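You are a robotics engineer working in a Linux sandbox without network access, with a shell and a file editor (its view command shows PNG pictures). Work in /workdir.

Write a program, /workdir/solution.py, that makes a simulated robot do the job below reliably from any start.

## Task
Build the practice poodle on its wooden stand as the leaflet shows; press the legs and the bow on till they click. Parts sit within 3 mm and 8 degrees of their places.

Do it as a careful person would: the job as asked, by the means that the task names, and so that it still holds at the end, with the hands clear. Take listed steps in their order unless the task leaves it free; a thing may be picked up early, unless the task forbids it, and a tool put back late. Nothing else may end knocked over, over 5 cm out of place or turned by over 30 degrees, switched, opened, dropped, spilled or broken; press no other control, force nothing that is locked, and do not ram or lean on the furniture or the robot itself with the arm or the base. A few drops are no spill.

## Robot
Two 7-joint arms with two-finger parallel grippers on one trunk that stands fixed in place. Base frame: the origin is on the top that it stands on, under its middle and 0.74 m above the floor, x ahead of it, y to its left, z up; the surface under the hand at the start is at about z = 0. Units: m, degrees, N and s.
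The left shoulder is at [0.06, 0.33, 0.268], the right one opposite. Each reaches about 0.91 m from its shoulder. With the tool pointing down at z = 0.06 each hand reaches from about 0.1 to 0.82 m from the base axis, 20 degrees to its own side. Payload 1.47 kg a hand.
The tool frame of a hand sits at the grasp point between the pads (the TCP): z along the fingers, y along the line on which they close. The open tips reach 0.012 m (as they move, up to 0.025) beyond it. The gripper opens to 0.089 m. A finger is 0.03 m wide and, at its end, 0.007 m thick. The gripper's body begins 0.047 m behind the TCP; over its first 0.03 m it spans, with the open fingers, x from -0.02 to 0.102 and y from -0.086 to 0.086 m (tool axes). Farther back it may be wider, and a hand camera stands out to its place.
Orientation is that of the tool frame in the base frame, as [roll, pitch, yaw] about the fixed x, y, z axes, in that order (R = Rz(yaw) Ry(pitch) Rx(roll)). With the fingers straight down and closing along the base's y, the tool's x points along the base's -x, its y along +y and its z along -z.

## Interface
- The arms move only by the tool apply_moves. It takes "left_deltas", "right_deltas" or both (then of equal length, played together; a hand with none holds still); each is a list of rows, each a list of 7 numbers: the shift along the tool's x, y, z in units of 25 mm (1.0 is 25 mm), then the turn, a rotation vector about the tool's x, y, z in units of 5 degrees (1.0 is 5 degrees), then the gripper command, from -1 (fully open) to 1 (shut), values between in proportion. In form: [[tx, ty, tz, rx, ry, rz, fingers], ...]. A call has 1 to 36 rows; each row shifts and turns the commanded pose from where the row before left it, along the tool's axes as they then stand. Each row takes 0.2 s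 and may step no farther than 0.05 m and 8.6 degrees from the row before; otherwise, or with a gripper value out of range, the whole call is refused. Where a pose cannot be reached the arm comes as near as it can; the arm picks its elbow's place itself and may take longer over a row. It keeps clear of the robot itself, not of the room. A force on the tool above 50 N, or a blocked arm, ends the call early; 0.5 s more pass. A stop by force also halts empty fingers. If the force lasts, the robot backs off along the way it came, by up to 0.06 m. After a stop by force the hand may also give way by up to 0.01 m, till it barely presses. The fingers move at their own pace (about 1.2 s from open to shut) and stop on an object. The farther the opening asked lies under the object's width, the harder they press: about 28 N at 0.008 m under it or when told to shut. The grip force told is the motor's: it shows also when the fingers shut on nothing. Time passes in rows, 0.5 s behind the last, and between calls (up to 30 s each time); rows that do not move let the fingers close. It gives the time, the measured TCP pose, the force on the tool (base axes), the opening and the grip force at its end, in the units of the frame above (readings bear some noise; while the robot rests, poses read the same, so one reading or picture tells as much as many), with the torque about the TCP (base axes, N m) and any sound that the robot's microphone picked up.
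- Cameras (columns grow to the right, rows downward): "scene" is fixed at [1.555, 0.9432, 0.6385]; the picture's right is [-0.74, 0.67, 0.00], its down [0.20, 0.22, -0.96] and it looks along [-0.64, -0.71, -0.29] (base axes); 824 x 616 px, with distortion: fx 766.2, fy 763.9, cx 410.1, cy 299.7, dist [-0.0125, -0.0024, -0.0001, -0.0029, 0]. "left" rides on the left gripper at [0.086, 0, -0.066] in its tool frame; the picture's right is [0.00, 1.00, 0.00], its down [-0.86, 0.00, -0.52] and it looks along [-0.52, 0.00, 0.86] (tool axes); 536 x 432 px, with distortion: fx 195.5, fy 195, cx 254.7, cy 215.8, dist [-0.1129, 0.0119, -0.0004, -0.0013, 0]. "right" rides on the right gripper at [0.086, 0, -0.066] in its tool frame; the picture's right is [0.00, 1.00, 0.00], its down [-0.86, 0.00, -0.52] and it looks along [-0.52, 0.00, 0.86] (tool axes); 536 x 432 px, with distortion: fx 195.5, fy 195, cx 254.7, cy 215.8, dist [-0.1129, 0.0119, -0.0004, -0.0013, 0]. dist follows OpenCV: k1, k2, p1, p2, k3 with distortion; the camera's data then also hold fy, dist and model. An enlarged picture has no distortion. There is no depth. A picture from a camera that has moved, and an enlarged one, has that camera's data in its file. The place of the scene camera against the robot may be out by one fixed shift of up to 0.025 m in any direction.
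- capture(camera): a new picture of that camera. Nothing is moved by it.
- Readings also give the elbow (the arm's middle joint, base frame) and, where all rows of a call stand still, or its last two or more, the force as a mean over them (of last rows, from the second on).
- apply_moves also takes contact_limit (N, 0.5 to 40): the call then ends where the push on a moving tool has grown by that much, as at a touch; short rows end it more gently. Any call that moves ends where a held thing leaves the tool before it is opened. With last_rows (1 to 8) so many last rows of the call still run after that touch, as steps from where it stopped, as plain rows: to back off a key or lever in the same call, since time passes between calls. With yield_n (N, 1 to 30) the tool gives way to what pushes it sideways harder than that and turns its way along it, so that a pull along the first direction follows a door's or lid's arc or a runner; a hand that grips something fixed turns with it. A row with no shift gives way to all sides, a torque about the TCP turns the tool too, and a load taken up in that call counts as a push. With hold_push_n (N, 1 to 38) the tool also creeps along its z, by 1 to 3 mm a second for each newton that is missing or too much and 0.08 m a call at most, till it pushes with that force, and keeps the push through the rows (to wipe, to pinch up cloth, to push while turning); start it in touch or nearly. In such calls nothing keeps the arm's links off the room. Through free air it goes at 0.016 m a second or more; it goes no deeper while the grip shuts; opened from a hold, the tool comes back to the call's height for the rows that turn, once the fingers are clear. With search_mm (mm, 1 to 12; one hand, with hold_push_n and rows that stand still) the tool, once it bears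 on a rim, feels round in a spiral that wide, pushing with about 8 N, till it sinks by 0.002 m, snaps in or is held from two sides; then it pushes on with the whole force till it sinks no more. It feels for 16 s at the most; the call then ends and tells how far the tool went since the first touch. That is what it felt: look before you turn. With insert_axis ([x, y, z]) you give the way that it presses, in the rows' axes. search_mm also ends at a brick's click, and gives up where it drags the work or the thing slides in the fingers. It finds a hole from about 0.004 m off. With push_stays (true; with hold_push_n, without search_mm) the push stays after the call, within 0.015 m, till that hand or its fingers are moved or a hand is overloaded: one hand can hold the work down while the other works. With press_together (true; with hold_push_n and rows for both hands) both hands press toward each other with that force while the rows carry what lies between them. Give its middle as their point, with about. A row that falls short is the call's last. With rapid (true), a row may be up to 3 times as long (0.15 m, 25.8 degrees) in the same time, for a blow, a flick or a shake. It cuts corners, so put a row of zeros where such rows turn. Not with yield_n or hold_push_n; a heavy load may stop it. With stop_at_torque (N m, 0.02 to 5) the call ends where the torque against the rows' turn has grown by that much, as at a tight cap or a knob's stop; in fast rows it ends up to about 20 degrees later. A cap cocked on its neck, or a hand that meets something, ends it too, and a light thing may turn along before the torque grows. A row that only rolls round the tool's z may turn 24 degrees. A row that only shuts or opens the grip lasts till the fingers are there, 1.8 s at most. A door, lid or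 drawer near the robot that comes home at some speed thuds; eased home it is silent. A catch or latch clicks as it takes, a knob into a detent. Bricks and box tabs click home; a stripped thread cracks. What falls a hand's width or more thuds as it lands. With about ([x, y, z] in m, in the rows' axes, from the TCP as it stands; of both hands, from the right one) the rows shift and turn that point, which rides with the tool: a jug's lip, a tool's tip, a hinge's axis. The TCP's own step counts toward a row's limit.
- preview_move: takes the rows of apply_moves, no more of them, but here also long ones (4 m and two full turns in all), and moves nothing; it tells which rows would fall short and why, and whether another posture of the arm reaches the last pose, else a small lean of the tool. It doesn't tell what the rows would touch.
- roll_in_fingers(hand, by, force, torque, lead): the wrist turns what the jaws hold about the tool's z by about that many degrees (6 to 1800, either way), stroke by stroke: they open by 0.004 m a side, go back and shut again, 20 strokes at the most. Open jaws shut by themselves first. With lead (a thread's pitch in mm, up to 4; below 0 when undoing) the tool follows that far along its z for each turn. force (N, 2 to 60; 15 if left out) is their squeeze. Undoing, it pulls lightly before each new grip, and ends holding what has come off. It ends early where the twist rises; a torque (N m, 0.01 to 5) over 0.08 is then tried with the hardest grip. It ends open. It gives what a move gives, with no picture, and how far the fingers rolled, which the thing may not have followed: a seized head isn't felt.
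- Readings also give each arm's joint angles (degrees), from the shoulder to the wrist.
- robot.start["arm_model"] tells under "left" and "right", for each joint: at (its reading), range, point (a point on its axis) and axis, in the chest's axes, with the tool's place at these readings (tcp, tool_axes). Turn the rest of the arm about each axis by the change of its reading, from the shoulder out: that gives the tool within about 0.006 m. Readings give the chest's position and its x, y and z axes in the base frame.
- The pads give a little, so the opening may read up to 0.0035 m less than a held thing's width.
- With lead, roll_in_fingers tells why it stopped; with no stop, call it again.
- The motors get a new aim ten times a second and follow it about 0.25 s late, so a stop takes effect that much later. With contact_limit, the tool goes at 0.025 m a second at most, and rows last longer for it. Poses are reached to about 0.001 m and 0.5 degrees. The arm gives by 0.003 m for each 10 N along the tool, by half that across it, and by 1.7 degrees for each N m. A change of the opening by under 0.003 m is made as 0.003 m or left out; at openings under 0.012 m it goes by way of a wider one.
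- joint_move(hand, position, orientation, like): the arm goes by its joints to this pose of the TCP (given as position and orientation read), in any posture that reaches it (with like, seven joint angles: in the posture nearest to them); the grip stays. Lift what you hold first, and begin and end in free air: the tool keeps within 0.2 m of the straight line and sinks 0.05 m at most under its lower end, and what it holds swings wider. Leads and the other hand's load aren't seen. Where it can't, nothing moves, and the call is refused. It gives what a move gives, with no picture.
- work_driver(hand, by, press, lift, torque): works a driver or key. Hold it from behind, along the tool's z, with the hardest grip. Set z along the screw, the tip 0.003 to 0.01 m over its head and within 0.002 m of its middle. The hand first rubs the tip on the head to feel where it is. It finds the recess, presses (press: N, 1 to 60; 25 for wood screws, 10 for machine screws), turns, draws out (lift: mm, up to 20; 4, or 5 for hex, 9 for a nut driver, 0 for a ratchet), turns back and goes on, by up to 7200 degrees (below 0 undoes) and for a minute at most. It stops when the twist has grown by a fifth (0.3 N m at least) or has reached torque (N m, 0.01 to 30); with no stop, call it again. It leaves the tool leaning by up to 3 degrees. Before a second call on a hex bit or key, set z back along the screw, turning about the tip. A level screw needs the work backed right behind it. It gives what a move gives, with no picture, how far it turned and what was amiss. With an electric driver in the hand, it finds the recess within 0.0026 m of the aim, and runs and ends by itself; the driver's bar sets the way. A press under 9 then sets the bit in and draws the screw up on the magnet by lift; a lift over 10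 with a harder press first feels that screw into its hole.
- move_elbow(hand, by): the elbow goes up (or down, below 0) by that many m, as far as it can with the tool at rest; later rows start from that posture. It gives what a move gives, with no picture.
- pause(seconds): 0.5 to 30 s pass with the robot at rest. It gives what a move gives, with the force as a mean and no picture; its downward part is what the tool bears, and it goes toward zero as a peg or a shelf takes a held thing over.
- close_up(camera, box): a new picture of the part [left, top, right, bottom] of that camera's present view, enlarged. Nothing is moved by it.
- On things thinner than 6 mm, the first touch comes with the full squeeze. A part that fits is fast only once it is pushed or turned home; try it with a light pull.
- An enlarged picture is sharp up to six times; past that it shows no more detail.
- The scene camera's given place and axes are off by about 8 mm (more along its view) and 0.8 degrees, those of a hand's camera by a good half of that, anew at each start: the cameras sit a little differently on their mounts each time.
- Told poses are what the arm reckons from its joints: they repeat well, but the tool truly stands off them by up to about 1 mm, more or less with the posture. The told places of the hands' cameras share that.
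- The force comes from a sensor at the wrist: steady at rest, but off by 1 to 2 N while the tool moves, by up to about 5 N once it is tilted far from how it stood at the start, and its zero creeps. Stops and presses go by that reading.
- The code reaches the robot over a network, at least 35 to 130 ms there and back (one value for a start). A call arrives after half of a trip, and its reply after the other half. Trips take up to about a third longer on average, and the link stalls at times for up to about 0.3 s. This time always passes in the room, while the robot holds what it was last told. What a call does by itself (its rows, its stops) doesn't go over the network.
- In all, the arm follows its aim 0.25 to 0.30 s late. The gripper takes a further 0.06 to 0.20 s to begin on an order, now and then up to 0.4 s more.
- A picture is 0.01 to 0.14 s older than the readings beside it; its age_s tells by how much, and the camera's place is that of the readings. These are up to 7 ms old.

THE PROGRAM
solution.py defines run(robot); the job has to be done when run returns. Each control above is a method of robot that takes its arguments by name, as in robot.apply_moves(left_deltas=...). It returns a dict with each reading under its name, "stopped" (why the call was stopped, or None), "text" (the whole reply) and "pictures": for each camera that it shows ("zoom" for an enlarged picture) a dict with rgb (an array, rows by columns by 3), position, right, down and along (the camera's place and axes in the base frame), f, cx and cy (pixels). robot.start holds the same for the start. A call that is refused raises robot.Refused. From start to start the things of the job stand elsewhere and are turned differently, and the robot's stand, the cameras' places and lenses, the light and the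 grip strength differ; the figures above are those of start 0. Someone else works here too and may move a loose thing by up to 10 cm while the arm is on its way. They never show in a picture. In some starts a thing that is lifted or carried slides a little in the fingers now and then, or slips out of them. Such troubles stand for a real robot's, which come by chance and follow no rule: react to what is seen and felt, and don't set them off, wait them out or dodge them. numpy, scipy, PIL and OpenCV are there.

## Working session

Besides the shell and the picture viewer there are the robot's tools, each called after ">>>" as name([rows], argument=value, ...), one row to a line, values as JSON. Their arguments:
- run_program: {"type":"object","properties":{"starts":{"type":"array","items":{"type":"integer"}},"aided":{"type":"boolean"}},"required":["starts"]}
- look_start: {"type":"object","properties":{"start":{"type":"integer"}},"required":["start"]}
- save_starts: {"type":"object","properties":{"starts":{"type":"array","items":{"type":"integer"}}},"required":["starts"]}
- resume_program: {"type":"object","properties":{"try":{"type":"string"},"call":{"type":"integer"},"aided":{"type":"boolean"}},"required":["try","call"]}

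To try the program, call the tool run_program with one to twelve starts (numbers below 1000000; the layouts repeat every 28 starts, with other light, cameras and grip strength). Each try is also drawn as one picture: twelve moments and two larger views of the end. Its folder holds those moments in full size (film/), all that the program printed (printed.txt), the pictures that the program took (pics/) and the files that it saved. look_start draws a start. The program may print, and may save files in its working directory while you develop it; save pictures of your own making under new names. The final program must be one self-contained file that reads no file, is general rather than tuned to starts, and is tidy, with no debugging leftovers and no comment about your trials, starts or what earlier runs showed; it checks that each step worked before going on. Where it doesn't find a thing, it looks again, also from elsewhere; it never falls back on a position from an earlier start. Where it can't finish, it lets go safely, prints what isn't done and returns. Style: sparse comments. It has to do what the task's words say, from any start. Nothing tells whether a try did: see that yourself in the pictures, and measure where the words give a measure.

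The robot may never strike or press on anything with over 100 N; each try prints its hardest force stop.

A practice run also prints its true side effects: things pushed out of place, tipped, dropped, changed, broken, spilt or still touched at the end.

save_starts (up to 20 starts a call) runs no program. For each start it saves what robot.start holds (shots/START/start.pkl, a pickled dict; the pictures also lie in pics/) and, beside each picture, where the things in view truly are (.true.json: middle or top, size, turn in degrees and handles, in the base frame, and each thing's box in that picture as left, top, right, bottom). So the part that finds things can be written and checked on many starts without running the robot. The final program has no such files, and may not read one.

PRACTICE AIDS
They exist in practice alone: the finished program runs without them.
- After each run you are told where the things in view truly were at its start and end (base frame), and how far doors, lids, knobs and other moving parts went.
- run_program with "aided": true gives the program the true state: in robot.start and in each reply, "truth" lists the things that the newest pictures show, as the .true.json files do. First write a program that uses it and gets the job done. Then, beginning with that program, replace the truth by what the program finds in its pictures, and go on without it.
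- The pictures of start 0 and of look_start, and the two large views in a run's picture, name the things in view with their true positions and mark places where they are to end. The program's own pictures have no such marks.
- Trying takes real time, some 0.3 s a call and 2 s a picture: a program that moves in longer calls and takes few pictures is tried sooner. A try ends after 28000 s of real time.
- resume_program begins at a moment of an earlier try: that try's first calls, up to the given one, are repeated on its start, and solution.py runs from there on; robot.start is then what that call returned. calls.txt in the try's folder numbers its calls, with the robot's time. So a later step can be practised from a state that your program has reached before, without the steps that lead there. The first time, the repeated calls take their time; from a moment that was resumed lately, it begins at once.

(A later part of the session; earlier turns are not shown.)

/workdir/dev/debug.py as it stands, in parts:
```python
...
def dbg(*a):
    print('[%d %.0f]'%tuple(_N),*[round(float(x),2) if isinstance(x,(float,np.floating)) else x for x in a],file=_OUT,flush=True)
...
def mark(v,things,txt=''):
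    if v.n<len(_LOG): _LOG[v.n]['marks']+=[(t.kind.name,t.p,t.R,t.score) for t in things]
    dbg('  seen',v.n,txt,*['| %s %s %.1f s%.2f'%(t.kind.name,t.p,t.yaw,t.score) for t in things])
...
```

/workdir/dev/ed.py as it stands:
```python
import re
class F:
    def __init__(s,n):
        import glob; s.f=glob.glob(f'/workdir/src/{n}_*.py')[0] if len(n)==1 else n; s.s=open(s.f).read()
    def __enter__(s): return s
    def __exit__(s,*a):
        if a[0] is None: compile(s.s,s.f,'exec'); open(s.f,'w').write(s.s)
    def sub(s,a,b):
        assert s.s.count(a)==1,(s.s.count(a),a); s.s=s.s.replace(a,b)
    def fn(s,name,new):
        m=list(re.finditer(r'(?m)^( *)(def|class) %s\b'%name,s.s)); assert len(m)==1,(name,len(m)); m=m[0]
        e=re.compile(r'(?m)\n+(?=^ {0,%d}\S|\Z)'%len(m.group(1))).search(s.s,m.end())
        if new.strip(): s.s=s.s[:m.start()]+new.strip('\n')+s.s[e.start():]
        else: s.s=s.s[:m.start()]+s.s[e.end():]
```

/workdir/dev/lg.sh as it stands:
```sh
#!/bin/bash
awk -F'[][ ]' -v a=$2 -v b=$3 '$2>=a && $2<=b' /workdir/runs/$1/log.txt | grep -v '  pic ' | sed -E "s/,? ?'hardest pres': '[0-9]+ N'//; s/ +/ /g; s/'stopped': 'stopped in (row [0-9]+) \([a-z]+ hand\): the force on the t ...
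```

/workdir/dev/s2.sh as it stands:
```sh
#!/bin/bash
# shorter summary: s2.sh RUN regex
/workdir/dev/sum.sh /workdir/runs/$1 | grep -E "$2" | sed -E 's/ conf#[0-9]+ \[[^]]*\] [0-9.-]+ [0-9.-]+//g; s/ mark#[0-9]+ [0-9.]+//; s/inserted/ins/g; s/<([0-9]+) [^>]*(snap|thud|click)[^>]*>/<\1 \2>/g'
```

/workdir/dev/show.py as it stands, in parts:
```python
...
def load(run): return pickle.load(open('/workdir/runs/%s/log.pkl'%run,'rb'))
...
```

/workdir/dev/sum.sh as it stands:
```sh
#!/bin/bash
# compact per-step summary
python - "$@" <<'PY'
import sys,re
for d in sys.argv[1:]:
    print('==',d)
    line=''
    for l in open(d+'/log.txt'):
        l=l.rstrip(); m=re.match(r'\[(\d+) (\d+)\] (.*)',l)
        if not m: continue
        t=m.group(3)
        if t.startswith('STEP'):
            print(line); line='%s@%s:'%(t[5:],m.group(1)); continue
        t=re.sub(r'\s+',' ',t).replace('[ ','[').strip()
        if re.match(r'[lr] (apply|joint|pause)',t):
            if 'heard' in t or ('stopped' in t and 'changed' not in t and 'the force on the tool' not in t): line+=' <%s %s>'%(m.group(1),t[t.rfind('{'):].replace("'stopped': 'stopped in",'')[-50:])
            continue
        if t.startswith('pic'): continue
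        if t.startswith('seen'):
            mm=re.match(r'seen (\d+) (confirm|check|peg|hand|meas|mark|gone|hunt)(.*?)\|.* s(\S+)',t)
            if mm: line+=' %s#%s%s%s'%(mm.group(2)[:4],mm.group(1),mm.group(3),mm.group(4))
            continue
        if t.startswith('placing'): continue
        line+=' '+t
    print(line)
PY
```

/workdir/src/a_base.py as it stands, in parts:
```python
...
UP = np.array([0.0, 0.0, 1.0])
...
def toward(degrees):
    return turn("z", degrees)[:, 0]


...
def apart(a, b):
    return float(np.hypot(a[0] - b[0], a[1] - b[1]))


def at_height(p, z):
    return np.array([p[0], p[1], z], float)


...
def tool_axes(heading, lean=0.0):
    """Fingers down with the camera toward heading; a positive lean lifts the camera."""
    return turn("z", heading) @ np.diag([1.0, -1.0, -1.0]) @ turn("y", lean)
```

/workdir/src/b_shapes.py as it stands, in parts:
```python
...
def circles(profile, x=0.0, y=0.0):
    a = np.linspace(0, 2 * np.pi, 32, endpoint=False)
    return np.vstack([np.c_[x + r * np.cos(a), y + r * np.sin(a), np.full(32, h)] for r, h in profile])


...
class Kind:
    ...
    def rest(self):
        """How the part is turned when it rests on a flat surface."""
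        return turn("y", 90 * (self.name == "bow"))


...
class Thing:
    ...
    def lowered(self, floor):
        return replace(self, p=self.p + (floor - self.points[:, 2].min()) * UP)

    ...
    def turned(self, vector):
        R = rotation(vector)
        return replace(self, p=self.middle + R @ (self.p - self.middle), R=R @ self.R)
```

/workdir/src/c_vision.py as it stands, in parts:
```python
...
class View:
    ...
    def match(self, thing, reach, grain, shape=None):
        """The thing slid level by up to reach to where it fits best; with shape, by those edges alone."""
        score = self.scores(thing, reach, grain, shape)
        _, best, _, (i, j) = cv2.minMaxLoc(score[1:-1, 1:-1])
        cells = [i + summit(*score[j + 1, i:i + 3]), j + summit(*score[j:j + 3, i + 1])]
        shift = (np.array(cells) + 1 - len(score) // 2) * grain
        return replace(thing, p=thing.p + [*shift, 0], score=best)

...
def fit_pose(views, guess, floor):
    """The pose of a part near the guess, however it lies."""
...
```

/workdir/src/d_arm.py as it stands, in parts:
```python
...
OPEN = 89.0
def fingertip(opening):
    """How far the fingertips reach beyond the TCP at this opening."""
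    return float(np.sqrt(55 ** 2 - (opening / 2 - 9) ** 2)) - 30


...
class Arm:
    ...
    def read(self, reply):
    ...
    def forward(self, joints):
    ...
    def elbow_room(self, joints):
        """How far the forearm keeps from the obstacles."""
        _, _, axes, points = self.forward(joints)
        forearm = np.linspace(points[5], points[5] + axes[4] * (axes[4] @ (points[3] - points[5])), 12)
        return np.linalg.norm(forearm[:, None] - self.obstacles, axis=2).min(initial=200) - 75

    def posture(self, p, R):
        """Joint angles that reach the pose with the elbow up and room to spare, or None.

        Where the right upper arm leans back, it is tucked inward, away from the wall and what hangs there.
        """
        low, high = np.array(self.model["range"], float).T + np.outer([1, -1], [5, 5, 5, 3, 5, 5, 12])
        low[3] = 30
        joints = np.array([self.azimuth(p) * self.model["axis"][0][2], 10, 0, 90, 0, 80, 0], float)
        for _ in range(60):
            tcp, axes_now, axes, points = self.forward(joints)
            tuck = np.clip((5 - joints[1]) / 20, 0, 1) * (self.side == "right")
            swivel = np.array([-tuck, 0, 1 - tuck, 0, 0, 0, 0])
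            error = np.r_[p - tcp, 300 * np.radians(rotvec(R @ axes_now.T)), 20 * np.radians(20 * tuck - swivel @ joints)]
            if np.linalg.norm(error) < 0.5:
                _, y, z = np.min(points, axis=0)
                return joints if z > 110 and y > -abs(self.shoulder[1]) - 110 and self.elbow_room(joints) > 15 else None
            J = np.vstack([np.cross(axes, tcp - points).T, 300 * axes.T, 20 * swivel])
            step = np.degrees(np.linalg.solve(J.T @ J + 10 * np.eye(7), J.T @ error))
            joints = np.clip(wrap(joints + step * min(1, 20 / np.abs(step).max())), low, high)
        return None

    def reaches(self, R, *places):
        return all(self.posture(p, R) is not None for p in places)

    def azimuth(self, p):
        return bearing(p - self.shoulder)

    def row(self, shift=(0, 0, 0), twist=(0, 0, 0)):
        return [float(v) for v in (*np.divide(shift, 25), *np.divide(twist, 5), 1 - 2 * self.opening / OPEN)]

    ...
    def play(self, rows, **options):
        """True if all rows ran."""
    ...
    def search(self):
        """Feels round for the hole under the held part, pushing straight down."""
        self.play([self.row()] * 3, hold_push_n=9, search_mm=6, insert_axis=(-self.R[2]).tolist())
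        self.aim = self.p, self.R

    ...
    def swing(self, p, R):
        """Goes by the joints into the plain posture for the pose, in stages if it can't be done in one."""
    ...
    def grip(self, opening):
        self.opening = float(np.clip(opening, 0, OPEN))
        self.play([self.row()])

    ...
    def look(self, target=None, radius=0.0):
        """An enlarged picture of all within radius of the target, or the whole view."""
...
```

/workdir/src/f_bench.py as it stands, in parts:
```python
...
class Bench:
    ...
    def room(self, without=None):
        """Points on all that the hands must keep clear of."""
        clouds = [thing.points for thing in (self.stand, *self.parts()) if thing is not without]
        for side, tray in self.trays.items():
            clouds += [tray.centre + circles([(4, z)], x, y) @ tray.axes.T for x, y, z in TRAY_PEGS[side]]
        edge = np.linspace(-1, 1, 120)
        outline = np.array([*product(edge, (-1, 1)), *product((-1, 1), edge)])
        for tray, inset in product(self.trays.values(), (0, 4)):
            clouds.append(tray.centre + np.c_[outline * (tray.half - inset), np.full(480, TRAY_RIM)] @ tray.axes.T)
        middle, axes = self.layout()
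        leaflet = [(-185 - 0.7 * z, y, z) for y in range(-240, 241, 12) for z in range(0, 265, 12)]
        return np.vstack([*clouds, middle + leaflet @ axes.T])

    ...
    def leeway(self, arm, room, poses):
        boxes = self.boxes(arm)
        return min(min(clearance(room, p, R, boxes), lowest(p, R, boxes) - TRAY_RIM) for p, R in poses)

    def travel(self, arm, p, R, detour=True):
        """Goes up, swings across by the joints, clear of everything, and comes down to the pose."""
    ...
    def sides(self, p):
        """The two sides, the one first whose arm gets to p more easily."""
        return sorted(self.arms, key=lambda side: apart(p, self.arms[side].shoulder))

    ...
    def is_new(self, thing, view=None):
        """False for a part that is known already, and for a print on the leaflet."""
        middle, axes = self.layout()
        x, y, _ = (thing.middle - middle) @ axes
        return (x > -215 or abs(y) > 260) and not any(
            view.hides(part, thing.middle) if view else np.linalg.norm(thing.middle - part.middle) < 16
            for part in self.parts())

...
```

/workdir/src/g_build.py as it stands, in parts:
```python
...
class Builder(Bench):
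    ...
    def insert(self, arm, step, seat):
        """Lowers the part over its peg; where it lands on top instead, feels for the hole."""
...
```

```bash
cd /workdir && cat dev/lib.py | head -40; cat > /tmp/fitc.py <<'E'
import sys,re,pickle,numpy as np
sys.path.insert(0,'/workdir/dev')
import glob
src=''.join(open(f).read() for f in sorted(glob.glob('/workdir/src/[a-z]_*.py')))
exec(src); dbg=mark=lambda *a:None
class R0: start=pickle.load(open('/workdir/shots/4/start.pkl','rb'))
arm=Arm(R0,'right')
L=open('/workdir/runs/020_start4/log.txt').read().splitlines()
D=[];prev=None
num=lambda s:np.array([float(x) for x in re.findall(r'-?\d+\.?\d*',s)])
for i,l in enumerate(L):
    m=re.match(r'\[(\d+) \d+\] press (\d+) \[(.*?)\] \[(.*?)\] \[(.*?)\]',l)
    if m:
        j=num(re.findall(r'\[([^\[\]]*)\]',L[i-1])[-1]); F,dp,da=map(num,m.groups()[2:])
        if np.linalg.norm(F)>2.5: D.append((int(m.group(1)),j,F,dp-da))
A=[];b=[]
for n,j,F,d in D:
    tcp,_,axes,pts=arm.forward(j); lv=np.cross(axes,tcp-pts)/1000
    A.append((lv*(lv@F)[:,None]).T); b.append(d)
A=np.vstack(A);b=np.concatenate(b)
from scipy.optimize import nnls
np.set_printoptions(precision=2,suppress=True)
for G in ([[0,1,2,3,4,5,6]],[[0,1],[2,3],[4,5,6]],[[0,1,2,3],[4,5,6]],[[0,1,2],[3],[4,5,6]]):
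    M=np.array([A[:,g].sum(1) for g in G]).T; c,r=nnls(M,b); print(G,c,r/np.sqrt(len(b)))
    if len(G)==3 and len(G[0])==2:
        for (n,j,F,d),e in zip(D,(M@c).reshape(-1,3)): print(n,F,d,e)
E
python /tmp/fitc.py
```

```text
import glob,pickle,json,sys,time
for f in sorted(glob.glob('/workdir/src/[a-y]_*.py')): exec(compile(open(f).read(),f,'exec'))
dbg=print; mark=lambda *a:None
np.set_printoptions(precision=2,suppress=True,linewidth=200)
def hcat(ims,name='/workdir/v/a.png'):
    ims=[np.dstack([np.uint8(np.clip(m,0,1)*255)]*3) if m.ndim==2 else m for m in ims]
    H=max(m.shape[0] for m in ims)
    o=np.hstack([np.pad(m,((0,H-m.shape[0]),(0,4),(0,0))) for m in ims])
    if name: cv2.imwrite(name,o[...,::-1])
    return o
def vcat(ims,name='/workdir/v/a.png'):
    W=max(m.shape[1] for m in ims)
    o=np.vstack([np.pad(m,((0,4),(0,W-m.shape[1]),(0,0))) for m in ims])
    if name: cv2.imwrite(name,o[...,::-1])
    return o
def sheet(ims,cols=3,scale=1,name='/workdir/v/a.png'):
    if scale!=1: ims=[cv2.resize(m,None,fx=scale,fy=scale,interpolation=cv2.INTER_AREA) for m in ims]
    vcat([hcat(ims[k:k+cols],None) for k in range(0,len(ims),cols)],name)
def over(v,things,shape=None,txt='',im=None,label=True):
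    im=np.ascontiguousarray(v.rgb.copy()) if im is None else im
    for t in things:
        side=np.sign(t.R[:,2]@(v.eye-t.p))
        for pc in shape or t.kind.shape:
            if pc.facing in (0,side):
                h=cv2.convexHull(np.rint(np.clip(v.pixel(t.p+pc.points@t.R.T),-1e4,1e4)*16).astype(np.int32)); cv2.polylines(im,[h],True,(0,255,0),1,cv2.LINE_AA,4)
        if label: cv2.putText(im,'%s %.2f'%(t.kind.name[:7],t.score),tuple(int(x) for x in v.pixel(t.middle)),0,0.45,(255,255,0),1,cv2.LINE_AA)
    cv2.putText(im,txt,(3,16),0,0.55,(0,0,0),3,cv2.LINE_AA);cv2.putText(im,txt,(3,16),0,0.55,(255,255,0),1,cv2.LINE_AA)
    return im
[[0, 1, 2, 3, 4, 5, 6]] [2.1] 1.4587123777122104
[[0, 1], [2, 3], [4, 5, 6]] [1.64 2.4  0.  ] 1.2117684834287719
79 [ 2.9  2.1 -0.1] [1.  1.3 0.9] [1.07 1.07 1.27]
80 [4.7 2.4 0.3] [1.6 1.6 1.1] [1.97 1.13 2.01]
85 [2.3 0.7 8. ] [2.2 1.8 4.5] [3.34 1.96 3.72]
86 [ 0.9  2.1 10.1] [2.  2.5 5. ] [3.15 3.55 4.24]
87 [6.7 2.4 3.6] [3.3 2.  3.2] [3.89 1.65 3.73]
91 [1.2 0.1 5.1] [2.2 1.2 2.9] [2.02 1.06 2.18]
92 [1.9 2.4 6.3] [3.  2.5 4.8] [2.43 2.78 3.35]
93 [ 3.4  1.1 12.7] [4.6 2.6 6.9] [5.13 3.19 5.79]
94 [ 1.7  3.2 12.6] [3.9 3.2 7.5] [4.11 4.75 5.64]
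98 [2.6 0.7 5.5] [1.3 1.5 2.9] [2.73 1.39 2.86]
99 [0.4 2.  7.8] [0.7 2.1 3.6] [2.24 3.03 3.32]
100 [ 3.   0.3 11.7] [3.  1.9 5.7] [4.74 2.46 5.04]
101 [ 1.3  2.4 13.6] [2.8 3.4 7.4] [4.28 4.56 5.75]
105 [1.6 0.2 3.6] [0.9 1.2 3. ] [1.77 0.74 1.78]
106 [1.2 2.3 9.3] [2.5 2.7 5.4] [3.03 3.49 4.16]
107 [ 2.6  0.5 11.6] [3.6 2.1 6.4] [4.56 2.63 4.99]
108 [ 1.7  1.5 15.5] [3.7 3.4 8.1] [5.13 4.35 6.33]
146 [1.6 3.8 1.3] [0.5 1.9 2.3] [0.56 2.36 2.39]
150 [-0.7  1.   4.2] [1.  1.1 2.8] [0.09 2.3  2.44]
151 [0.6 1.2 7.4] [2.8 1.9 5.3] [1.95 3.11 4.63]
152 [2.  2.8 1.3] [2.  1.9 2.3] [1.19 1.59 2.17]
156 [0.7 0.1 4.8] [0.8 0.6 3.1] [1.77 1.48 2.81]
157 [0.5 0.6 8.3] [1.3 2.  5.5] [2.23 3.1  4.87]
158 [ 1.1  1.7 12.6] [2.2 3.4 8.1] [3.49 5.04 7.74]
159 [ 1.2  2.1 15.6] [ 2.9  4.  10. ] [4.23 6.3  9.51]
164 [0.8 3.5 0.5] [1.7 2.1 1.3] [-0.27  2.17  1.67]
168 [-0.2  1.6  4.7] [1.1 1.  3. ] [0.46 2.7  3.11]
169 [1.3 1.5 7.6] [2.5 1.4 5.2] [2.54 3.13 5.06]
170 [1.7 2.4 9.9] [2.7 2.1 7.6] [3.21 4.39 6.65]
171 [ 1.5  1.8 15.1] [ 3.6  3.4 10.6] [4.53 5.87 9.23]
187 [1.4 2.  2.7] [0.6 0.7 1.7] [1.58 1.85 2.22]
214 [ 0.7  0.1 10.5] [2.1 1.9 4.8] [3.62 2.26 4.1 ]
215 [ 1.6  1.2 15.5] [4.5 3.4 7.6] [5.45 4.04 6.44]
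216 [ 4.5  3.7 19.1] [ 7.2  5.5 11.1] [7.74 5.9  9.38]
217 [ 6.7  5.2 22.5] [ 8.7  6.3 13.5] [ 9.79  7.34 11.67]
218 [ 6.2  5.  26.9] [ 9.4  6.5 14.9] [10.89  8.37 13.11]
219 [ 6.1  3.  29.7] [10.5  6.7 16.4] [12.05  7.69 13.66]
220 [ 5.5  4.9 33. ] [11.1  9.  18.5] [12.46  9.8  15.13]
221 [ 5.6  3.4 37.7] [12.6  9.  20.3] [14.36  9.86 17.09]
222 [ 4.   4.1 38.4] [11.7  9.3 20.2] [13.6  10.77 16.98]
[[0, 1, 2, 3], [4, 5, 6]] [2.36 0.  ] 1.234339031713158
[[0, 1, 2], [3], [4, 5, 6]] [2.14 2.4  0.  ] 1.2208880776990656
```

```bash
cd /workdir && dev/s2.sh 019_start6 "collar|ruff" | cut -c1-520 | head -8; python - <<'E'
import sys; sys.path.insert(0,'dev')
from lib import *
s=pickle.load(open('shots/6/start.pkl','rb'))
m=s['arm_model']['left']
for k in m: print(k,m[k])
# nearest parts to the bases over all layouts
for n in range(28):
    T={}
    for f in glob.glob(f'shots/{n}/pics/*.true.json')+glob.glob(f'shots/{n}/*.true.json'):
        d=json.load(open(f)); d=d if isinstance(d,list) else d.get('things',d)
        for t in d:
            T[t['name']]=np.array(t.get('middle',t.get('top')))*1000
    out=[]
    for b in ((60,330),(60,-330)):
        o=sorted((round(apart(p,b)),k[:9]) for k,p in T.items() if 'tray' not in k and 'leaf' not in k)[:2]; out.append(o)
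    if min(out[0][0][0],out[1][0][0])<230: print(n,out)
E
```

```text
13 neck ruff@393: plan right True 0.0 [0. 0. 25.8] clear [19.4, 7.6] meas#137 0.82 hold [0.1 0.5 1.6] 48.4 REFUSED joint_move it found no way there; nothing moved {'hand': 'right', 'position': [0.3223529865322428, -0.010206201762461781, 0.31414086611015585], 'orientation': [179.9, -6.212020862233431e-18, 52.40260756225943], 'like': [-19.918649128753827, -27.928778451555957, 57.03279797637998, 115.20940392564665, 23.330887273475156, 81.55854199330463, -22.19765993360096]} peg#140 [0.2 -0.8] 0.72 peg#141 [0.2 -0.9] 0
14 collar@421: plan right True 0.75 [0. 0. 28.5] clear [8.6, 4.8] meas#144 0.91 TROUBLE the right arm fell short
14 collar@431: REFUSED joint_move it found no way there; nothing moved {'hand': 'left', 'position': [0.1679110669867409, 0.3134389302379904, 0.191], 'orientation': [180.0, -0.0, -96.22447319967574], 'like': [8.792486735575324, -91.72693684764589, -0.029566490349935748, 173.42770439637547, -0.04151977768574966, 98.29724269719293, -87.47057955334338]} REFUSED joint_move it found no way there; nothing moved {'hand': 'left', 'position': [0.1679110669867409, 0.3134389302379904, 0.191], 'orientation': [180.0, -0.0, -96.2
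14 collar@441: REFUSED joint_move it found no way there; nothing moved {'hand': 'left', 'position': [0.1680967434319136, 0.313495424765243, 0.191], 'orientation': [180.0, -0.0, -96.21843457414892], 'like': [8.748194070821796, -91.66300777987419, -0.029484063969334784, 173.42119189822176, -0.04142400829383064, 98.23982499380611, -87.50879941384677]} REFUSED joint_move it found no way there; nothing moved {'hand': 'left', 'position': [0.1680967434319136, 0.313495424765243, 0.191], 'orientation': [180.0, -0.0, -96.218
14 collar@450: REFUSED joint_move it found no way there; nothing moved {'hand': 'left', 'position': [0.16819468726609996, 0.3138711909465419, 0.191], 'orientation': [180.0, -0.0, -96.02506875322011], 'like': [8.545945499119199, -91.64812956990237, -0.029464868087359264, 173.41967172382374, -0.04140171873578424, 98.22646669391577, -87.5176742273304]} REFUSED joint_move it found no way there; nothing moved {'hand': 'left', 'position': [0.16819468726609996, 0.3138711909465419, 0.191], 'orientation': [180.0, -0.0, -96.
14 collar@459: REFUSED joint_move it found no way there; nothing moved {'hand': 'left', 'position': [0.16802163928747035, 0.3135369174682145, 0.191], 'orientation': [180.0, -0.0, -96.1854355927718], 'like': [8.732779615670495, -91.69242368505776, -0.029522002203293596, 173.42419243190625, -0.041468076003752685, 98.26624088738527, -87.49123059956968]} REFUSED joint_move it found no way there; nothing moved {'hand': 'left', 'position': [0.16802163928747035, 0.3135369174682145, 0.191], 'orientation': [180.0, -0.0, -96
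14 collar@468: REFUSED joint_move it found no way there; nothing moved {'hand': 'left', 'position': [0.16795852000589437, 0.31359520172744076, 0.191], 'orientation': [180.0, -0.0, -96.14476206314512], 'like': [8.707676372562617, -91.71842871159477, -0.029555525618036427, 173.4268394852926, -0.0415070324816611, 98.2895993215185, -87.475674224191]} REFUSED joint_move it found no way there; nothing moved {'hand': 'left', 'position': [0.16795852000589437, 0.31359520172744076, 0.191], 'orientation': [180.0, -0.0, -96.14
14 collar@477: REFUSED joint_move it found no way there; nothing moved {'hand': 'left', 'position': [0.16812114655757246, 0.313139032661593, 0.191], 'orientation': [180.0, -0.0, -96.41784895275954], 'like': [8.930482256287206, -91.63431081510754, -0.029447034803951055, 173.4182582703139, -0.041381016002134174, 98.21406114698328, -87.52591030340514]} REFUSED joint_move it found no way there; nothing moved {'hand': 'left', 'position': [0.16812114655757246, 0.313139032661593, 0.191], 'orientation': [180.0, -0.0, -96.4
at [47.5, -13.12, -21.27, 125.42, -5.18, 66.9, -151.26]
range [[-175.0, 175.0], [-116.0, 118.0], [-175.0, 175.0], [-3.0, 181.0], [-175.0, 175.0], [-95.0, 178.0], [-175.0, 175.0]]
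point [[0.06, 0.33, 0.0], [0.06, 0.33, 0.0], [0.0151, 0.3791, 0.2854], [0.0613, 0.3568, 0.2965], [0.3674, 0.1968, 0.2332], [0.3674, 0.1968, 0.2332], [0.4341, 0.1602, 0.1362]]
axis [[0.0, 0.0, -1.0], [0.7373, 0.6756, 0.0], [0.1534, -0.1674, -0.9739], [0.4483, 0.8901, -0.0824], [-0.8065, 0.4425, 0.3921], [0.4812, 0.8766, 0.0006], [-0.0005, -0.0004, 1.0]]
slides [False, False, False, False, False, False, False]
tcp [0.4341, 0.1603, -0.0136]
tool_axes [[-1.0, 0.0004, -0.0005], [0.0004, 1.0, 0.0004], [0.0005, 0.0004, -1.0]]Traceback (most recent call last):
  File "<stdin>", line 12, in <module>
TypeError: unsupported operand type(s) for *: 'NoneType' and 'int'
```

```bash
cd /workdir && ls runs/019_start6 | grep -v snap | tr '\n' ' '; ls runs/019_start6 | grep snap | tr '\n' ' '; ls runs/019_start6/film | tr '\n' ' '
```

```text
calls.txt film film.png log.pkl log.txt pics printed.txt solution.py snap0_33.pkl snap10_333.pkl snap11_353.pkl snap12_373.pkl snap13_393.pkl snap14_421.pkl snap14_431.pkl snap14_441.pkl snap14_450.pkl snap14_459.pkl snap14_468.pkl snap14_477.pkl snap14_486.pkl snap1_107.pkl snap1_55.pkl snap1_72.pkl snap2_142.pkl snap3_170.pkl snap4_198.pkl snap5_220.pkl snap6_244.pkl snap7_267.pkl snap8_290.pkl snap9_313.pkl 00_0s.png 01_25s.png 02_63s.png 03_88s.png 04_114s.png 05_180s.png 06_224s.png 07_316s.png 08_392s.png 09_488s.png 10_671s.png 11_715s.png 
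```

```bash
cd /workdir && python - <<'E'
import sys; sys.path.insert(0,'dev')
from lib import *
for n in range(28):
    T={}
    for f in glob.glob(f'shots/{n}/pics/*.true.json')+glob.glob(f'shots/{n}/*.true.json'):
        d=json.load(open(f)); d=d if isinstance(d,list) else d.get('things',d)
        if n==0 and not T: print(str(d)[:400])
        for t in d:
            k=[k for k in t if isinstance(t[k],list) and len(t[k])==3][0]
            T[t['name']]=np.array(t[k])*1000
    out=[]
    for b in ((60,330),(60,-330)):
        o=sorted((round(apart(p,b)),k[:9]) for k,p in T.items() if 'tray' not in k and 'leaf' not in k)[:2]; out.append(o)
    if min(out[0][0][0],out[1][0][0])<230: print(n,out)
E
dev/lg.sh 019_start6 421 432 260 | cut -c1-260
```

```text
[{'name': 'poodle stand', 'centre': [0.544, 0.042, 0.019], 'size': [0.2, 0.12, 0.038], 'yaw': -90.0, 'tilt': 0, 'foot_top_z': [0.0, 0.038], 'box': [413, 386, 531, 443]}, {'name': 'ankle pompom', 'centre': [0.532, -0.324, 0.018], 'size': [0.034, 0.034, 0.027], 'yaw': 85.0, 'tilt': 0, 'foot_top_z': [0.004, 0.031], 'box': [348, 349, 364, 364]}, {'name': 'ankle pompom', 'centre': [0.536, -0.269, 0.018
6 [[(115, 'poodle co'), (150, 'topknot')], [(484, 'poodle he'), (496, 'poodle st')]]
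21 [[(181, 'poodle ea'), (186, 'topknot')], [(425, 'poodle he'), (503, 'poodle st')]]
[421 626] seen 142 check [1.1 0.6] 0.0 | neck ruff [376.8 58.3 172. ] 52.3 s0.35
[421 626] STEP 14 collar
[422 628] r apply 1  [375.9 57.8 259.4] [179.8, 0.0, 52.3] F [-0.2, 0.3, -0.2] w 63.6 0.1 [-58, -17, 101, 105, 18, 71, -15] 
[423 630] r joint 0 [ 480.3 -330.8 419.6] [-179.9, -10.1, -0.1] F [-0.2, 0.2, -0.4] w 63.6 0.0 [-21, -18, 16, 106, 6, 81, -5] 
[424 632] l joint 0 [287.6 233.6 419.8] [-179.9, -9.9, -23.0] F [0.1, 0.1, 0.3] w 24.9 0.1 [23, -49, 0, 126, 0, 92, 0] 
[425 632] plan right True 0.75 [ 0. 0. 28.5] clear [8.6, 4.8]
[426 637] l joint 0 [479.6 329.5 420.4] [-180.0, -10.0, -0.1] F [0.0, 0.0, 0.2] w 24.9 0.1 [0, -17, 0, 105, 0, 81, 0] 
[427 638] r apply 1  [ 480.4 -330.3 419.6] [180.0, -10.1, 0.0] F [-0.2, 0.4, -0.4] w 41.6 0.1 [-21, -18, 16, 106, 6, 81, -5] 
[428 641] r joint 0 [214.7 281.9 71.8] [-179.9, 0.0, 120.0] F [-0.1, 0.5, -0.3] w 41.6 0.1 [76, 41, 0, 84, 0, 54, -44] 
[429 641] seen 144 meas | collar [172. 355.7 0. ] 120.0 s0.91
[429 641] seen 144 mark | collar [172. 355.7 0. ] 120.0 s0.85
[430 642] r apply 7  [187.4 329. 65.6] [-179.9, 0.1, 120.0] F [-0.1, 0.0, -0.4] w 41.6 0.0 [78, 50, 0, 69, 0, 60, -40] {'right hand o': 'row 4 (row 4: the arm would meet the other arm; short by 0.0'}
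[430 642] TROUBLE the right arm fell short
[431 644] r apply 5  [187.4 329.4 106.6] [-179.9, 0.0, 120.0] F [-0.2, 0.5, -0.5] w 41.6 0.0 [78, 47, 0, 66, 0, 65, -40] 
[431 644] STEP 14 collar
[432 647] r joint 0 [ 480.1 -330.5 419.5] [-179.8, -10.1, 0.1] F [-0.1, 0.2, -0.3] w 41.6 0.0 [-21, -18, 16, 106, 6, 81, -5] 
```

View /workdir/runs/019_start6/film/11_715s.png

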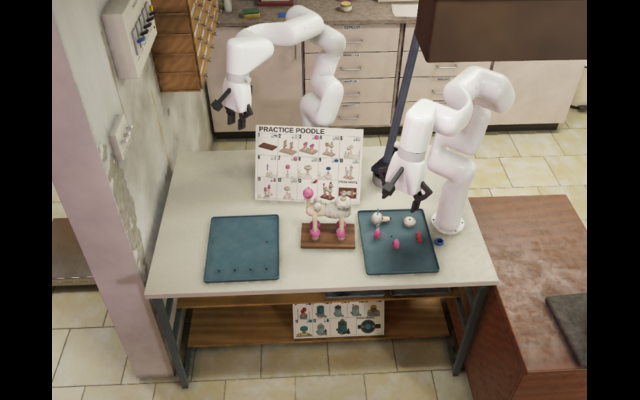

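```bash
cd /workdir && cat > dev/p4.py <<'E'
def run(robot):
    b=Builder(robot)
    for arm in b.arms.values(): arm.swing(*arm.station)
    base=np.array([60.,330,0])
    for side in ('right','left'):
        arm=b.arms[side]
        for az,heading,lean in ((13,13,0),(13,13,-24),(13,103,0),(-30,-30,0),(-30,-30,-24),(-30,150,0)):
            if side=='left' and heading==150: continue
            R=tool_axes(heading,lean); p=base+300*toward(az)+200*UP
            try: arm.swing(p,R)
            except Failed as e: print(side,az,heading,lean,e); continue
            for z in (30,120):
                rows=[arm.row(R.T@((z-200)*UP))]+[arm.row(R.T@(-120*toward(az)))]+[arm.row(R.T@(-4*toward(az)))]*30
                r=robot.preview_move(**{side+'_deltas':rows})
                import re
                m=re.search(r'\(row (\d+): ([^;]*)',r['text'])
                print(side,az,heading,lean,z,(180-4*(int(m.group(1))-2),m.group(2)[:40]) if m else r['text'][:150])
        arm.swing(*arm.station)
E
python dev/build.py dev/p4.py
```

```text
1479 lines
```

>>> run_program(starts=[0])

```text
start 0: the program ran to its end; ended at 30 s after 28 calls; force stops 0; side effects: none; picture: runs/021_start0/film.png
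truly, at the start (base frame, m): poodle stand middle [0.544, 0.042, 0.019], turned -90.0 degrees; ankle pompom middle [0.532, -0.324, 0.018], turned 85.0 degrees; ankle pompom middle [0.536, -0.269, 0.018], turned 85.0 degrees; ankle pompom middle [0.541, -0.214, 0.018], turned 85.0 degrees; ankle pompom middle [0.545, -0.16, 0.018], turned 85.0 degrees; poodle body middle [0.397, -0.248, 0.064], turned 85.0 degrees; hip rosette middle [0.469, -0.319, 0.014], turned 85.0 degrees; hip rosette middle [0.474, -0.259, 0.014], turned 85.0 degrees; poodle tail middle [0.48, -0.154, 0.032], turned 85.0 degrees; tail pompom middle [0.478, -0.204, 0.02], turned 85.0 degrees; neck ruff middle [0.64, 0.234, 0.016], turned 82.0 degrees; poodle collar middle [0.485, 0.486, 0.006], turned 20.0 degrees; poodle head middle [0.454, 0.275, 0.041], turned 82.0 degrees; poodle ear middle [0.53, 0.239, 0.025], turned 82.0 degrees; poodle ear middle [0.598, 0.303, 0.025], turned 85.0 degrees; topknot middle [0.478, 0.401, 0.015], turned -85.0 degrees
truly, at the end (base frame, m): poodle stand middle [0.544, 0.042, 0.019], turned -90.0 degrees; ankle pompom middle [0.532, -0.324, 0.018], turned 85.0 degrees; ankle pompom middle [0.536, -0.269, 0.018], turned 85.0 degrees; ankle pompom middle [0.541, -0.214, 0.018], turned 85.0 degrees; ankle pompom middle [0.545, -0.16, 0.018], turned 85.0 degrees; poodle body middle [0.397, -0.248, 0.064], turned 85.0 degrees; hip rosette middle [0.469, -0.319, 0.014], turned 85.0 degrees; hip rosette middle [0.474, -0.259, 0.014], turned 85.0 degrees; poodle tail middle [0.48, -0.154, 0.032], turned 85.0 degrees; tail pompom middle [0.478, -0.204, 0.02], turned 85.0 degrees; neck ruff middle [0.64, 0.234, 0.016], turned 82.0 degrees; poodle collar middle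 [0.485, 0.486, 0.006], turned 20.0 degrees; poodle head middle [0.454, 0.275, 0.041], turned 82.0 degrees; poodle ear middle [0.53, 0.239, 0.025], turned 82.0 degrees; poodle ear middle [0.598, 0.303, 0.025], turned 85.0 degrees; topknot middle [0.478, 0.401, 0.015], turned -85.0 degrees
right 13 13 0 out of the right arm's reach
right 13 13 -24 out of the right arm's reach
right 13 103 0 out of the right arm's reach
right -30 -30 0 30 (120, 'the arm would meet the other arm')
right -30 -30 0 120 (128, 'the arm would meet the other arm')
right -30 -30 -24 30 (84, "the arm would meet the robot's body")
right -30 -30 -24 120 (80, 'the arm would meet the other arm')
right -30 150 0 30 (176, "the arm would meet the robot's body")
right -30 150 0 120 (172, 'the arm would meet the other arm')
left 13 13 0 30 (172, "the arm would meet the robot's body")
left 13 13 0 120 (120, "the arm would meet the robot's body")
left 13 13 -24 30 (88, "the arm would meet the robot's body")
left 13 13 -24 120 (80, "the arm would meet the robot's body")
left 13 103 0 30 (172, "the arm would meet the robot's body")
left 13 103 0 120 (156, "the arm would meet the robot's body")
left -30 -30 0 30 (172, "the arm would meet the robot's body")
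left -30 -30 0 120 (120, "the arm would meet the robot's body")
left -30 -30 -24 30 (84, "the arm would meet the robot's body")
left -30 -30 -24 120 (80, "the arm would meet the robot's body")
real 30 cpu 0 calls [28, 30.1] pics 0
```

```bash
cd /workdir && cat > /tmp/e1.py <<'E'
import sys; sys.path.insert(0,'dev')
from ed import F
with F('d') as f:
    f.fn('press','''
    def press(self, forces):
        """Pushes straight down on what the hand touches, with each force in turn, till it clicks or gives way.

        The arm bends under the load, also sideways, so the aim is led to where no push to the side is left.
        """
        def tip():
            return self.p + self.R[:, 2] * fingertip(self.width)

        tcp, _, axes, points = self.forward(self.joints)
        levers = np.cross(axes, tcp - points) / 1000
        give = 1.8 * levers.T @ levers + 0.15 * np.outer(UP, UP)
        (start, R), zero, touch = self.aim, self.force - UP, tip()
        for force in forces:
            step = 0.7 * at_height(touch - tip(), 0) + give @ (self.force - zero - force * UP)
            ran = self.play(self.rows(self.aim[0] + step / max(np.linalg.norm(step) / 8, 1), R, 2.5, ease=False))
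            dbg("press", force, self.force - zero, tip() - touch, self.aim[0] - start)
            if not ran or "snap" in self.heard or tip()[2] < touch[2] - 5:
                break
        self.play(self.rows(start + tip() - touch, R, 8, ease=False))
''')
    f.sub('''                _, y, z = np.min(points, axis=0)
                return joints if z > 110 and y > -abs(self.shoulder[1]) - 110 and self.elbow_room(joints) > 15 else None
''','''                _, y, z = np.min(points, axis=0)
                free = z > 110 and y > -abs(self.shoulder[1]) - 110 and np.linalg.norm(points[5] - self.shoulder) > 125
                return joints if free and self.elbow_room(joints) > 15 else None
''')
with F('f') as f:
    f.sub('''        for side, tray in self.trays.items():
            clouds += [tray.centre + circles''','''        clouds += [circles([(70, z) for z in range(0, 341, 12)], *arm.shoulder[:2]) for arm in self.arms.values()]
        for side, tray in self.trays.items():
            clouds += [tray.centre + circles''')
    f.fn('inspect','''
    def look_around(self, arm, thing):
        """Pictures of the thing from up to three sides."""
        views, room = [], self.room()
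        arm.grip(OPEN)
        for heading in arm.azimuth(thing.middle) + np.array([-110, 0, 110]):
            for rise, back, lean in product((70, 115, 175), (130, 70), (0, 24, -24)):
                R = tool_axes(heading, lean)
                p = at_height(thing.middle + back * toward(heading) - R @ arm.camera,
                              thing.points[:, 2].min() + thing.kind.height + rise)
                if self.leeway(arm, room, [(p, R)]) >= 20 and arm.reaches(R, p):
                    self.travel(arm, p, R)
                    views.append(arm.look(thing.middle, thing.kind.size + 25))
                    break
        return views

    def inspect(self, arm, guess):
        """The loose part near the guess, as it shows from several sides; None if it isn't there."""
        views, floor = self.look_around(arm, guess), self.floor(guess.middle)
        if len(views) < 2:
            return guess if guess.tilt < 1 and guess.score > 0.5 else None
        thing = fit_pose(views, guess, floor)
        dbg("inspected", thing.middle, "tilt", thing.tilt, "low", thing.points[:, 2].min(), thing.score, [mark(v, [thing]) for v in views] and "")
        if thing.score < 0.43 or not self.is_new(thing):
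            return None
        if thing.tilt < 7:
            upward = (thing.R @ thing.kind.rest.T)[:, 2]
            thing = thing.turned(np.cross(upward, UP) * thing.tilt / max(np.hypot(*upward[:2]), 1e-9))
        return thing.lowered(floor) if thing.tilt < 1 and thing.points[:, 2].min() < floor + 3 else thing
''')
E
python /tmp/e1.py; for r in 016_start0 017_start1 017_start2 017_start3 019_start4 019_start21; do grep -h " check " runs/$r/log.txt | sed -E 's/.*check \[ *([^]]*)\] ([0-9.-]+) \| ([a-z]{3})[a-z ]* .* s([0-9.]+)/\3 \4/' | tr '\n' ' '; echo; done
```

```text
[55 78]   seen 21 check [-0.6 -0.8] 0.0  | leg [523.1  88.4  18. ] 45.4 s0.48 [82 114]   seen 29 check [-1.  -0.6] 0.0  | leg [523.4  -7.6  18. ] 30.3 s0.50 [110 152]   seen 37 check [-1.1 -0.6] 0.0  | leg [562.7  88.7  18. ] 45.4 s0.44 [137 192]   seen 45 check [-0.8 -0.8] 0.0  | leg [563.5  -7.5  18. ] 30.4 s0.44 [164 231]   seen 53 check [-0.7 -0.7] 0.0  | ankle pompom [522.9  88.2  34. ] 45.3 s0.68 [187 261]   seen 61 check [-0.3  0.7] 0.0  | ankle pompom [523.9  -6.5  34. ] 30.4 s0.68 [210 293]   seen 69 check [0.  0.4] 0.0  | ankle pompom [563.3  89.6  34. ] 15.5 s0.63 [233 326]   seen 77 check [-0.5  0.4] 0.0  | ankle pompom [563.5  -6.4  34. ] 15.5 s0.63 [255 361]   seen 85 check [ 0.8 -0. ] 0.1  | body [544.6  41.5 103. ] 90.4 s0.59 [276 389]   seen 93 check [ 1.1 -0.5] 0.0  | hip rosette [530.3   2.6 166. ] -14.9 s0.65 [297 416]   seen 101 check [ 2.6 -0.8] 0.0  | hip rosette [562.7   2.2 166. ] 0.4 s0.52 [318 442]   seen 109 check [0.9 0.8] 0.0  | tail [545.9 -29.7 164. ] 45.4 s0.56 [339 468]   seen 117 check [0.4 0. ] 0.0  | tail pompom [545.8 -30.6 206. ] 30.4 s0.89 [362 497]   seen 125 check [ 1.4 -1.9] 0.0  | neck ruff [544.2  92.1 172. ] -29.3 s0.44 [384 523]   seen 133 check [-0.5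 -0.8] 0.0  | collar [543.1  93.9 195. ] -29.2 s0.64 [406 554]   seen 141 check [ 0.6 -0.2] -0.2  | head [543.1  93.1 208. ] 90.5 s0.38 [427 582]   seen 149 check [ 1.5 -0.3] 0.0  | ear [509.8  92.7 212. ] 0.9 s0.63 [449 612]   seen 157 check [0.1 0. ] 0.0  | ear [577.   93.7 212. ] 0.8 s0.90 [470 640]   seen 165 check [ 2.4 -0.9] 0.0  | topknot [544.9  92.7 248. ] -29.3 s0.45 [662 1007]   seen 225 check [ 0.5 -0. ] -0.9  | bow [544.1  92.4 270. ] 89.5 s0.64 
[80 115]   seen 21 check [-1.8 -1.3] 0.0  | leg [539.1  71.3  18. ] 39.2 s0.47 [108 154]   seen 29 check [-1.2 -1.5] 0.0  | leg [529.4 -24.6  18. ] 39.4 s0.49 [143 203]   seen 37 check [-0.9 -0.5] 0.0  | leg [579.1  67.4  18. ] 39.5 s0.44 [170 242]   seen 45 check [-1.4 -1.2] 0.0  | leg [569.1 -28.4  18. ] 24.5 s0.43 [197 282]   seen 53 check [-0.5 -0.8] 0.0  | ankle pompom [539.4  71.4  34. ] 39.4 s0.69 [220 313]   seen 61 check [-0.6 -0.7] 0.0  | ankle pompom [529.7 -24.1  34. ] 39.5 s0.69 [243 347]   seen 69 check [-0.8 -0.2] 0.0  | ankle pompom [578.9  68.   34. ] 9.5 s0.63 [276 397]   seen 77 check [-2.6 -0.9] 0.0  | ankle pompom [567.6 -28.3  34. ] 9.6 s0.63 [299 432]   seen 86 check [0.2 1. ] -0.0  | body [554.5  22.4 103. ] 83.7 s0.59 [321 465]   seen 94 check [ 1.  -0.3] 0.0  | hip rosette [535.8 -14.3 166. ] -21.2 s0.65 [342 491]   seen 102 check [ 1.6 -0.8] 0.0  | hip rosette [567.3 -18.2 166. ] -5.9 s0.54 [363 517]   seen 110 check [ 1.  -0.1] 0.0  | tail [548.  -48.8 164. ] 39.0 s0.51 [384 548]   seen 118 check [ 0.1 -0.2] 0.0  | tail pompom [547.4 -49.4 206. ] 24.0 s0.90 [407 578]   seen 126 check [ 1.2 -1. ] 0.0  | neck ruff [560.7  72.8 172. ] -36.1 s0.40 [429 605]   seen 134 check [ 1.2 -0.5] 0.0  | collar [561.2  73.4 195. ] -21.2 s0.66 [453 635]   seen 143 check [0.6 0.2] -0.3  | head [560.5  74.4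 208. ] 83.6 s0.37 [474 666]   seen 151 check [0.7 0. ] 0.0  | ear [527.1  77.7 212. ] -6.0 s0.63 [495 696]   seen 159 check [0.3 0.2] 0.0  | ear [594.4  70.4 212. ] -6.1 s0.88 [516 724]   seen 167 check [ 1.6 -0.8] 0.0  | topknot [560.9  73.5 248. ] -21.0 s0.41 [545 769]   seen 177 check [-0.1 -0.4] -1.3  | bow [559.6  72.4 270. ] -97.5 s0.71 
[113 168]   seen 31 check [-1.1 -0.6] 0.0  | leg [507.6  53.3  18. ] 41.4 s0.46 [148 217]   seen 39 check [-1.4 -0.4] 0.0  | leg [501.7 -42.4  18. ] 26.5 s0.46 [183 268]   seen 47 check [-1.  -0.3] 0.0  | leg [547.2  50.8  18. ] 41.4 s0.43 [211 309]   seen 55 check [-1.5 -0.6] 0.0  | leg [540.5 -45.6  18. ] 26.4 s0.42 [238 348]   seen 63 check [-0.7 -0.3] 0.0  | ankle pompom [507.6  52.9  34. ] 41.3 s0.68 [261 380]   seen 71 check [-0.4 -0.5] 0.0  | ankle pompom [501.7 -43.2  34. ] 26.4 s0.68 [284 412]   seen 79 check [-0.7  0.3] 0.0  | ankle pompom [546.8  51.   34. ] 11.4 s0.63 [307 444]   seen 87 check [-0.8  0.3] 0.0  | ankle pompom [541.2 -44.8  34. ] 11.4 s0.63 [330 481]   seen 96 check [0.7 0.4] -0.1  | body [525.3   4.7 103. ] 85.9 s0.59 [351 510]   seen 104 check [1.1 0.3] 0.0  | hip rosette [508.  -32.4 166. ] -18.8 s0.64 [372 536]   seen 112 check [ 1.  -0.3] 0.0  | hip rosette [539.2 -35.  166. ] -3.6 s0.55 [393 564]   seen 120 check [1.3 0.5] 0.0  | tail [522.  -66.2 164. ] 41.3 s0.49 [414 590]   seen 128 check [0.1 0.2] 0.0  | tail pompom [521.5 -66.6 206. ] 26.4 s0.89 [437 622]   seen 136 check [ 1.  -0.3] 0.0  | neck ruff [529.   55.9 172. ] -33.5 s0.42 [459 652]   seen 144 check [0.1 0.6] 0.0  | collar [528.2  56.8 195. ] -33.5 s0.65 [483 682]   seen 153 check [-0.1  0.6] -0.2  | head [528.2  57.1 208. ] 86.3 s0.38 [504 712]   seen 161 check [0.1 0.1] 0.0  | ear [494.2  59.1 212. ] -3.5 s0.65 [526 748]   seen 169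 check [-0.2  0.2] 0.0  | ear [562.3  54.5 212. ] -3.6 s0.90 [547 777]   seen 177 check [0.8 0.1] 0.0  | topknot [528.7  56.9 248. ] -33.5 s0.46 [573 814]   seen 185 check [-0.1 -0.4] -1.2  | bow [527.7  56.3 270. ] -94.8 s0.72 
[55 75]   seen 21 check [-1.9 -1.2] 0.0  | leg [502.3 136.9  18. ] 43.1 s0.47 [82 111]   seen 29 check [-1.4 -1.2] 0.0  | leg [524.2  43.4  18. ] 43.0 s0.47 [109 149]   seen 37 check [-1.2 -0.8] 0.0  | leg [541.6 146.   18. ] 43.0 s0.41 [136 186]   seen 45 check [-1.2 -0.7] 0.0  | leg [563.2  52.6  18. ] 43.0 s0.42 [170 236]   seen 56 check [-0.8 -1.1] 0.0  | ankle pompom [503.1 137.2  34. ] 43.1 s0.68 [193 267]   seen 64 check [-0.7 -0.4] 0.0  | ankle pompom [524.6  44.   34. ] 43.1 s0.68 [216 296]   seen 72 check [-0.5  0.2] 0.0  | ankle pompom [542.  147.1  34. ] 28.1 s0.63 [239 327]   seen 80 check [-1.  -0.3] 0.0  | ankle pompom [563.5  53.3  34. ] 28.0 s0.64 [262 361]   seen 89 check [-0.3  0.7] -0.1  | body [533.3  96.2 103. ] 103.0 s0.57 [283 388]   seen 97 check [0.4 0. ] 0.0  | hip rosette [527.8  55.4 166. ] -2.3 s0.55 [304 412]   seen 105 check [1.3 0.6] 0.0  | hip rosette [559.6  63.3 166. ] 13.2 s0.50 [325 437]   seen 113 check [-0.   0.2] 0.0  | tail [550.6  27.5 164. ] 57.9 s0.54 [346 461]   seen 121 check [-0.   0.2] 0.0  | tail pompom [550.9  27.5 206. ] 43.0 s0.90 [369 490]   seen 129 check [0.7 0.3] 0.0  | neck ruff [522.5 148.1 172. ] -16.7 s0.42 [391 516]   seen 137 check [ 0.1 -0.4] 0.0  | collar [521.8 147.8 195. ] -16.7 s0.67 [414 544]   seen 146 check [0.1 0.1] -0.1  | head [521.7 147.7 208. ] 103.2 s0.40 [435 571]   seen 154 check [1.6 0.7] 0.0  | ear [489.8 141.1 212. ] 13.5 s0.71 [457 599]   seen 162 check [ 0.2 -0.5] 0.0  | ear [555.5 154.9 212. ] 13.5 s0.87 [478 626]   seen 170 check [ 2.1 -0.1] 0.0  | topknot [524.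  147.7 248. ] -16.6 s0.42 [523 696]   seen 185 check [ 0.7 -0.8] 1.6  | bow [522.8 146.2 270. ] -75.0 s0.71 
[55 76]   seen 21 check [-0.2 -0.6] 0.0  | leg [358.1  55.6  18. ] 54.5 s0.45 [82 112]   seen 29 check [-0.3 -1. ] 0.0  | leg [348.7 -40.3  18. ] 39.4 s0.46 [111 155]   seen 37 check [-0.7 -0.8] 0.0  | leg [397.   51.2  18. ] 39.5 s0.43 [138 191]   seen 45 check [ 0.2 -0.3] 0.0  | leg [388.6 -44.1  18. ] 39.5 s0.43 [167 237]   seen 53 check [-0.3  0.2] 0.0  | ankle pompom [357.6  56.1  34. ] 39.4 s0.69 [190 270]   seen 61 check [-1.1 -1.1] 0.0  | ankle pompom [347.5 -41.1  34. ] 39.3 s0.68 [213 303]   seen 69 check [-0.4  0. ] 0.0  | ankle pompom [397.4  52.   34. ] 9.4 s0.63 [236 335]   seen 77 check [ 0.3 -0.2] 0.0  | ankle pompom [388.5 -43.7  34. ] 9.4 s0.65 [260 370]   seen 86 check [0.6 0.9] -0.4  | body [374.1   7.  103. ] 84.0 s0.54 [281 400]   seen 93 check [ 2.1 -1.1] 0.0  | hip rosette [356.  -30.7 166. ] -20.6 s0.46 [301 426]   seen 100 check [ 2.1 -0.1] 0.0  | hip rosette [388.9 -33.6 166. ] -5.6 s0.46 [321 451]   seen 107 check [ 1.3 -0.4] 0.0  | tail [369.6 -65.2 164. ] 39.4 s0.41 [341 478]   seen 114 check [ 0.4 -0.1] 0.0  | tail pompom [370.1 -65.3 206. ] 39.4 s0.84 [364 508]   seen 121 check [ 1.5 -0.6] 0.0  | neck ruff [383.5  57.4 172. ] -35.6 s0.36 [385 536]   seen 128 check [-0.2 -0.3] 0.0  | collar [382.3  57.8 195. ] -35.6 s0.66 [409 569]   seen 136 check [-1.9  1.1] -0.1  | head [380.2  58.1 208. ] 84.4 s0.30 [430 601]   seen 143 check [0.7 0.5] 0.0  | ear [347.2  62.9 212. ] -5.6 s0.52 [456 638]   seen 152 check [-0.2  0.1] 0.0  | ear [414.   55.9 212. ] -6.1 s0.90 [476 668]   seen 159 check [ 0.3 -0.3] 0.0  | topknot [380.2  59.7 248. ] -36.1 s0.43 [498 698]   seen 167 check [0.  0.3] 0.0  | bow [379.7  59.7 270. ] -96.1 s0.71 
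[56 81]   seen 21 check [-1.1 -0.6] 0.0  | leg [428.9 -44.   18. ] 38.9 s0.47 [84 120]   seen 29 check [-1.1 -0.3] 0.0  | leg [ 506.2 -100.2   18. ] 23.9 s0.46 [113 164]   seen 37 check [-1.4 -0.2] 0.0  | leg [452.6 -11.7  18. ] 38.7 s0.41 [141 206]   seen 45 check [-1. -0.] 0.0  | leg [530.3 -68.1  18. ] 38.9 s0.42 [163 236]   seen 53 check [-0.1 -0.2] 0.0  | ankle pompom [429.  -44.5  34. ] 38.6 s0.45 [187 266]   seen 61 check [-0.1 -0.2] 0.0  | ankle pompom [ 506.1 -101.1   34. ] 23.8 s0.70 [209 293]   seen 69 check [ 0.  -0.3] 0.0  | ankle pompom [452.8 -12.2  34. ] 38.6 s0.64 [232 325]   seen 77 check [0.5 0.1] 0.0  | ankle pompom [530.3 -68.6  34. ] 38.7 s0.62 [255 357]   seen 86 check [0.3 0.6] -0.1  | body [480.2 -55.5 103. ] 143.6 s0.58 [275 382]   seen 93 check [1.2 0.4] 0.0  | hip rosette [502.9 -91.  166. ] 38.7 s0.63 [295 407]   seen 100 check [1.3 1.5] 0.0  | hip rosette [521.5 -64.8 166. ] 53.7 s0.53 [315 433]   seen 107 check [1.  0.2] 0.0  | tail [538.4 -97.9 164. ] 8.7 s0.40 [335 459]   seen 114 check [ 0.5 -0. ] 0.0  | tail pompom [538.2 -98.1 206. ] 23.7 s0.86 [359 494]   seen 121 check [0.9 2. ] 0.0  | neck ruff [439.  -23.7 172. ] 38.7 s0.41 [383 529]   seen 128 check [0.5 0.7] 0.0  | collar [439.  -24.6 195. ] 38.7 s0.68 [408 563]   seen 136 check [0.7 0.7] -0.1  | head [439.6 -24.7 208. ] 143.6 s0.38 [431 598]   seen 143 check [1.6 1.9] 0.0  | ear [420.2 -51.  212. ] 53.7 s0.59 [453 632]   seen 150 check [0.1 0.6] 0.0  | ear [459.6   2.5 212. ] 53.7 s0.90 [477 671]   seen 157 check [1.7 1.9] 0.0  | topknot [440.3 -24.1 248. ] 38.7 s0.40 [508 713]   seen 165 check [ 0.1 -0.1] 0.3  | bow [440.1 -26.  270. ] -36.0 s0.70 
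```

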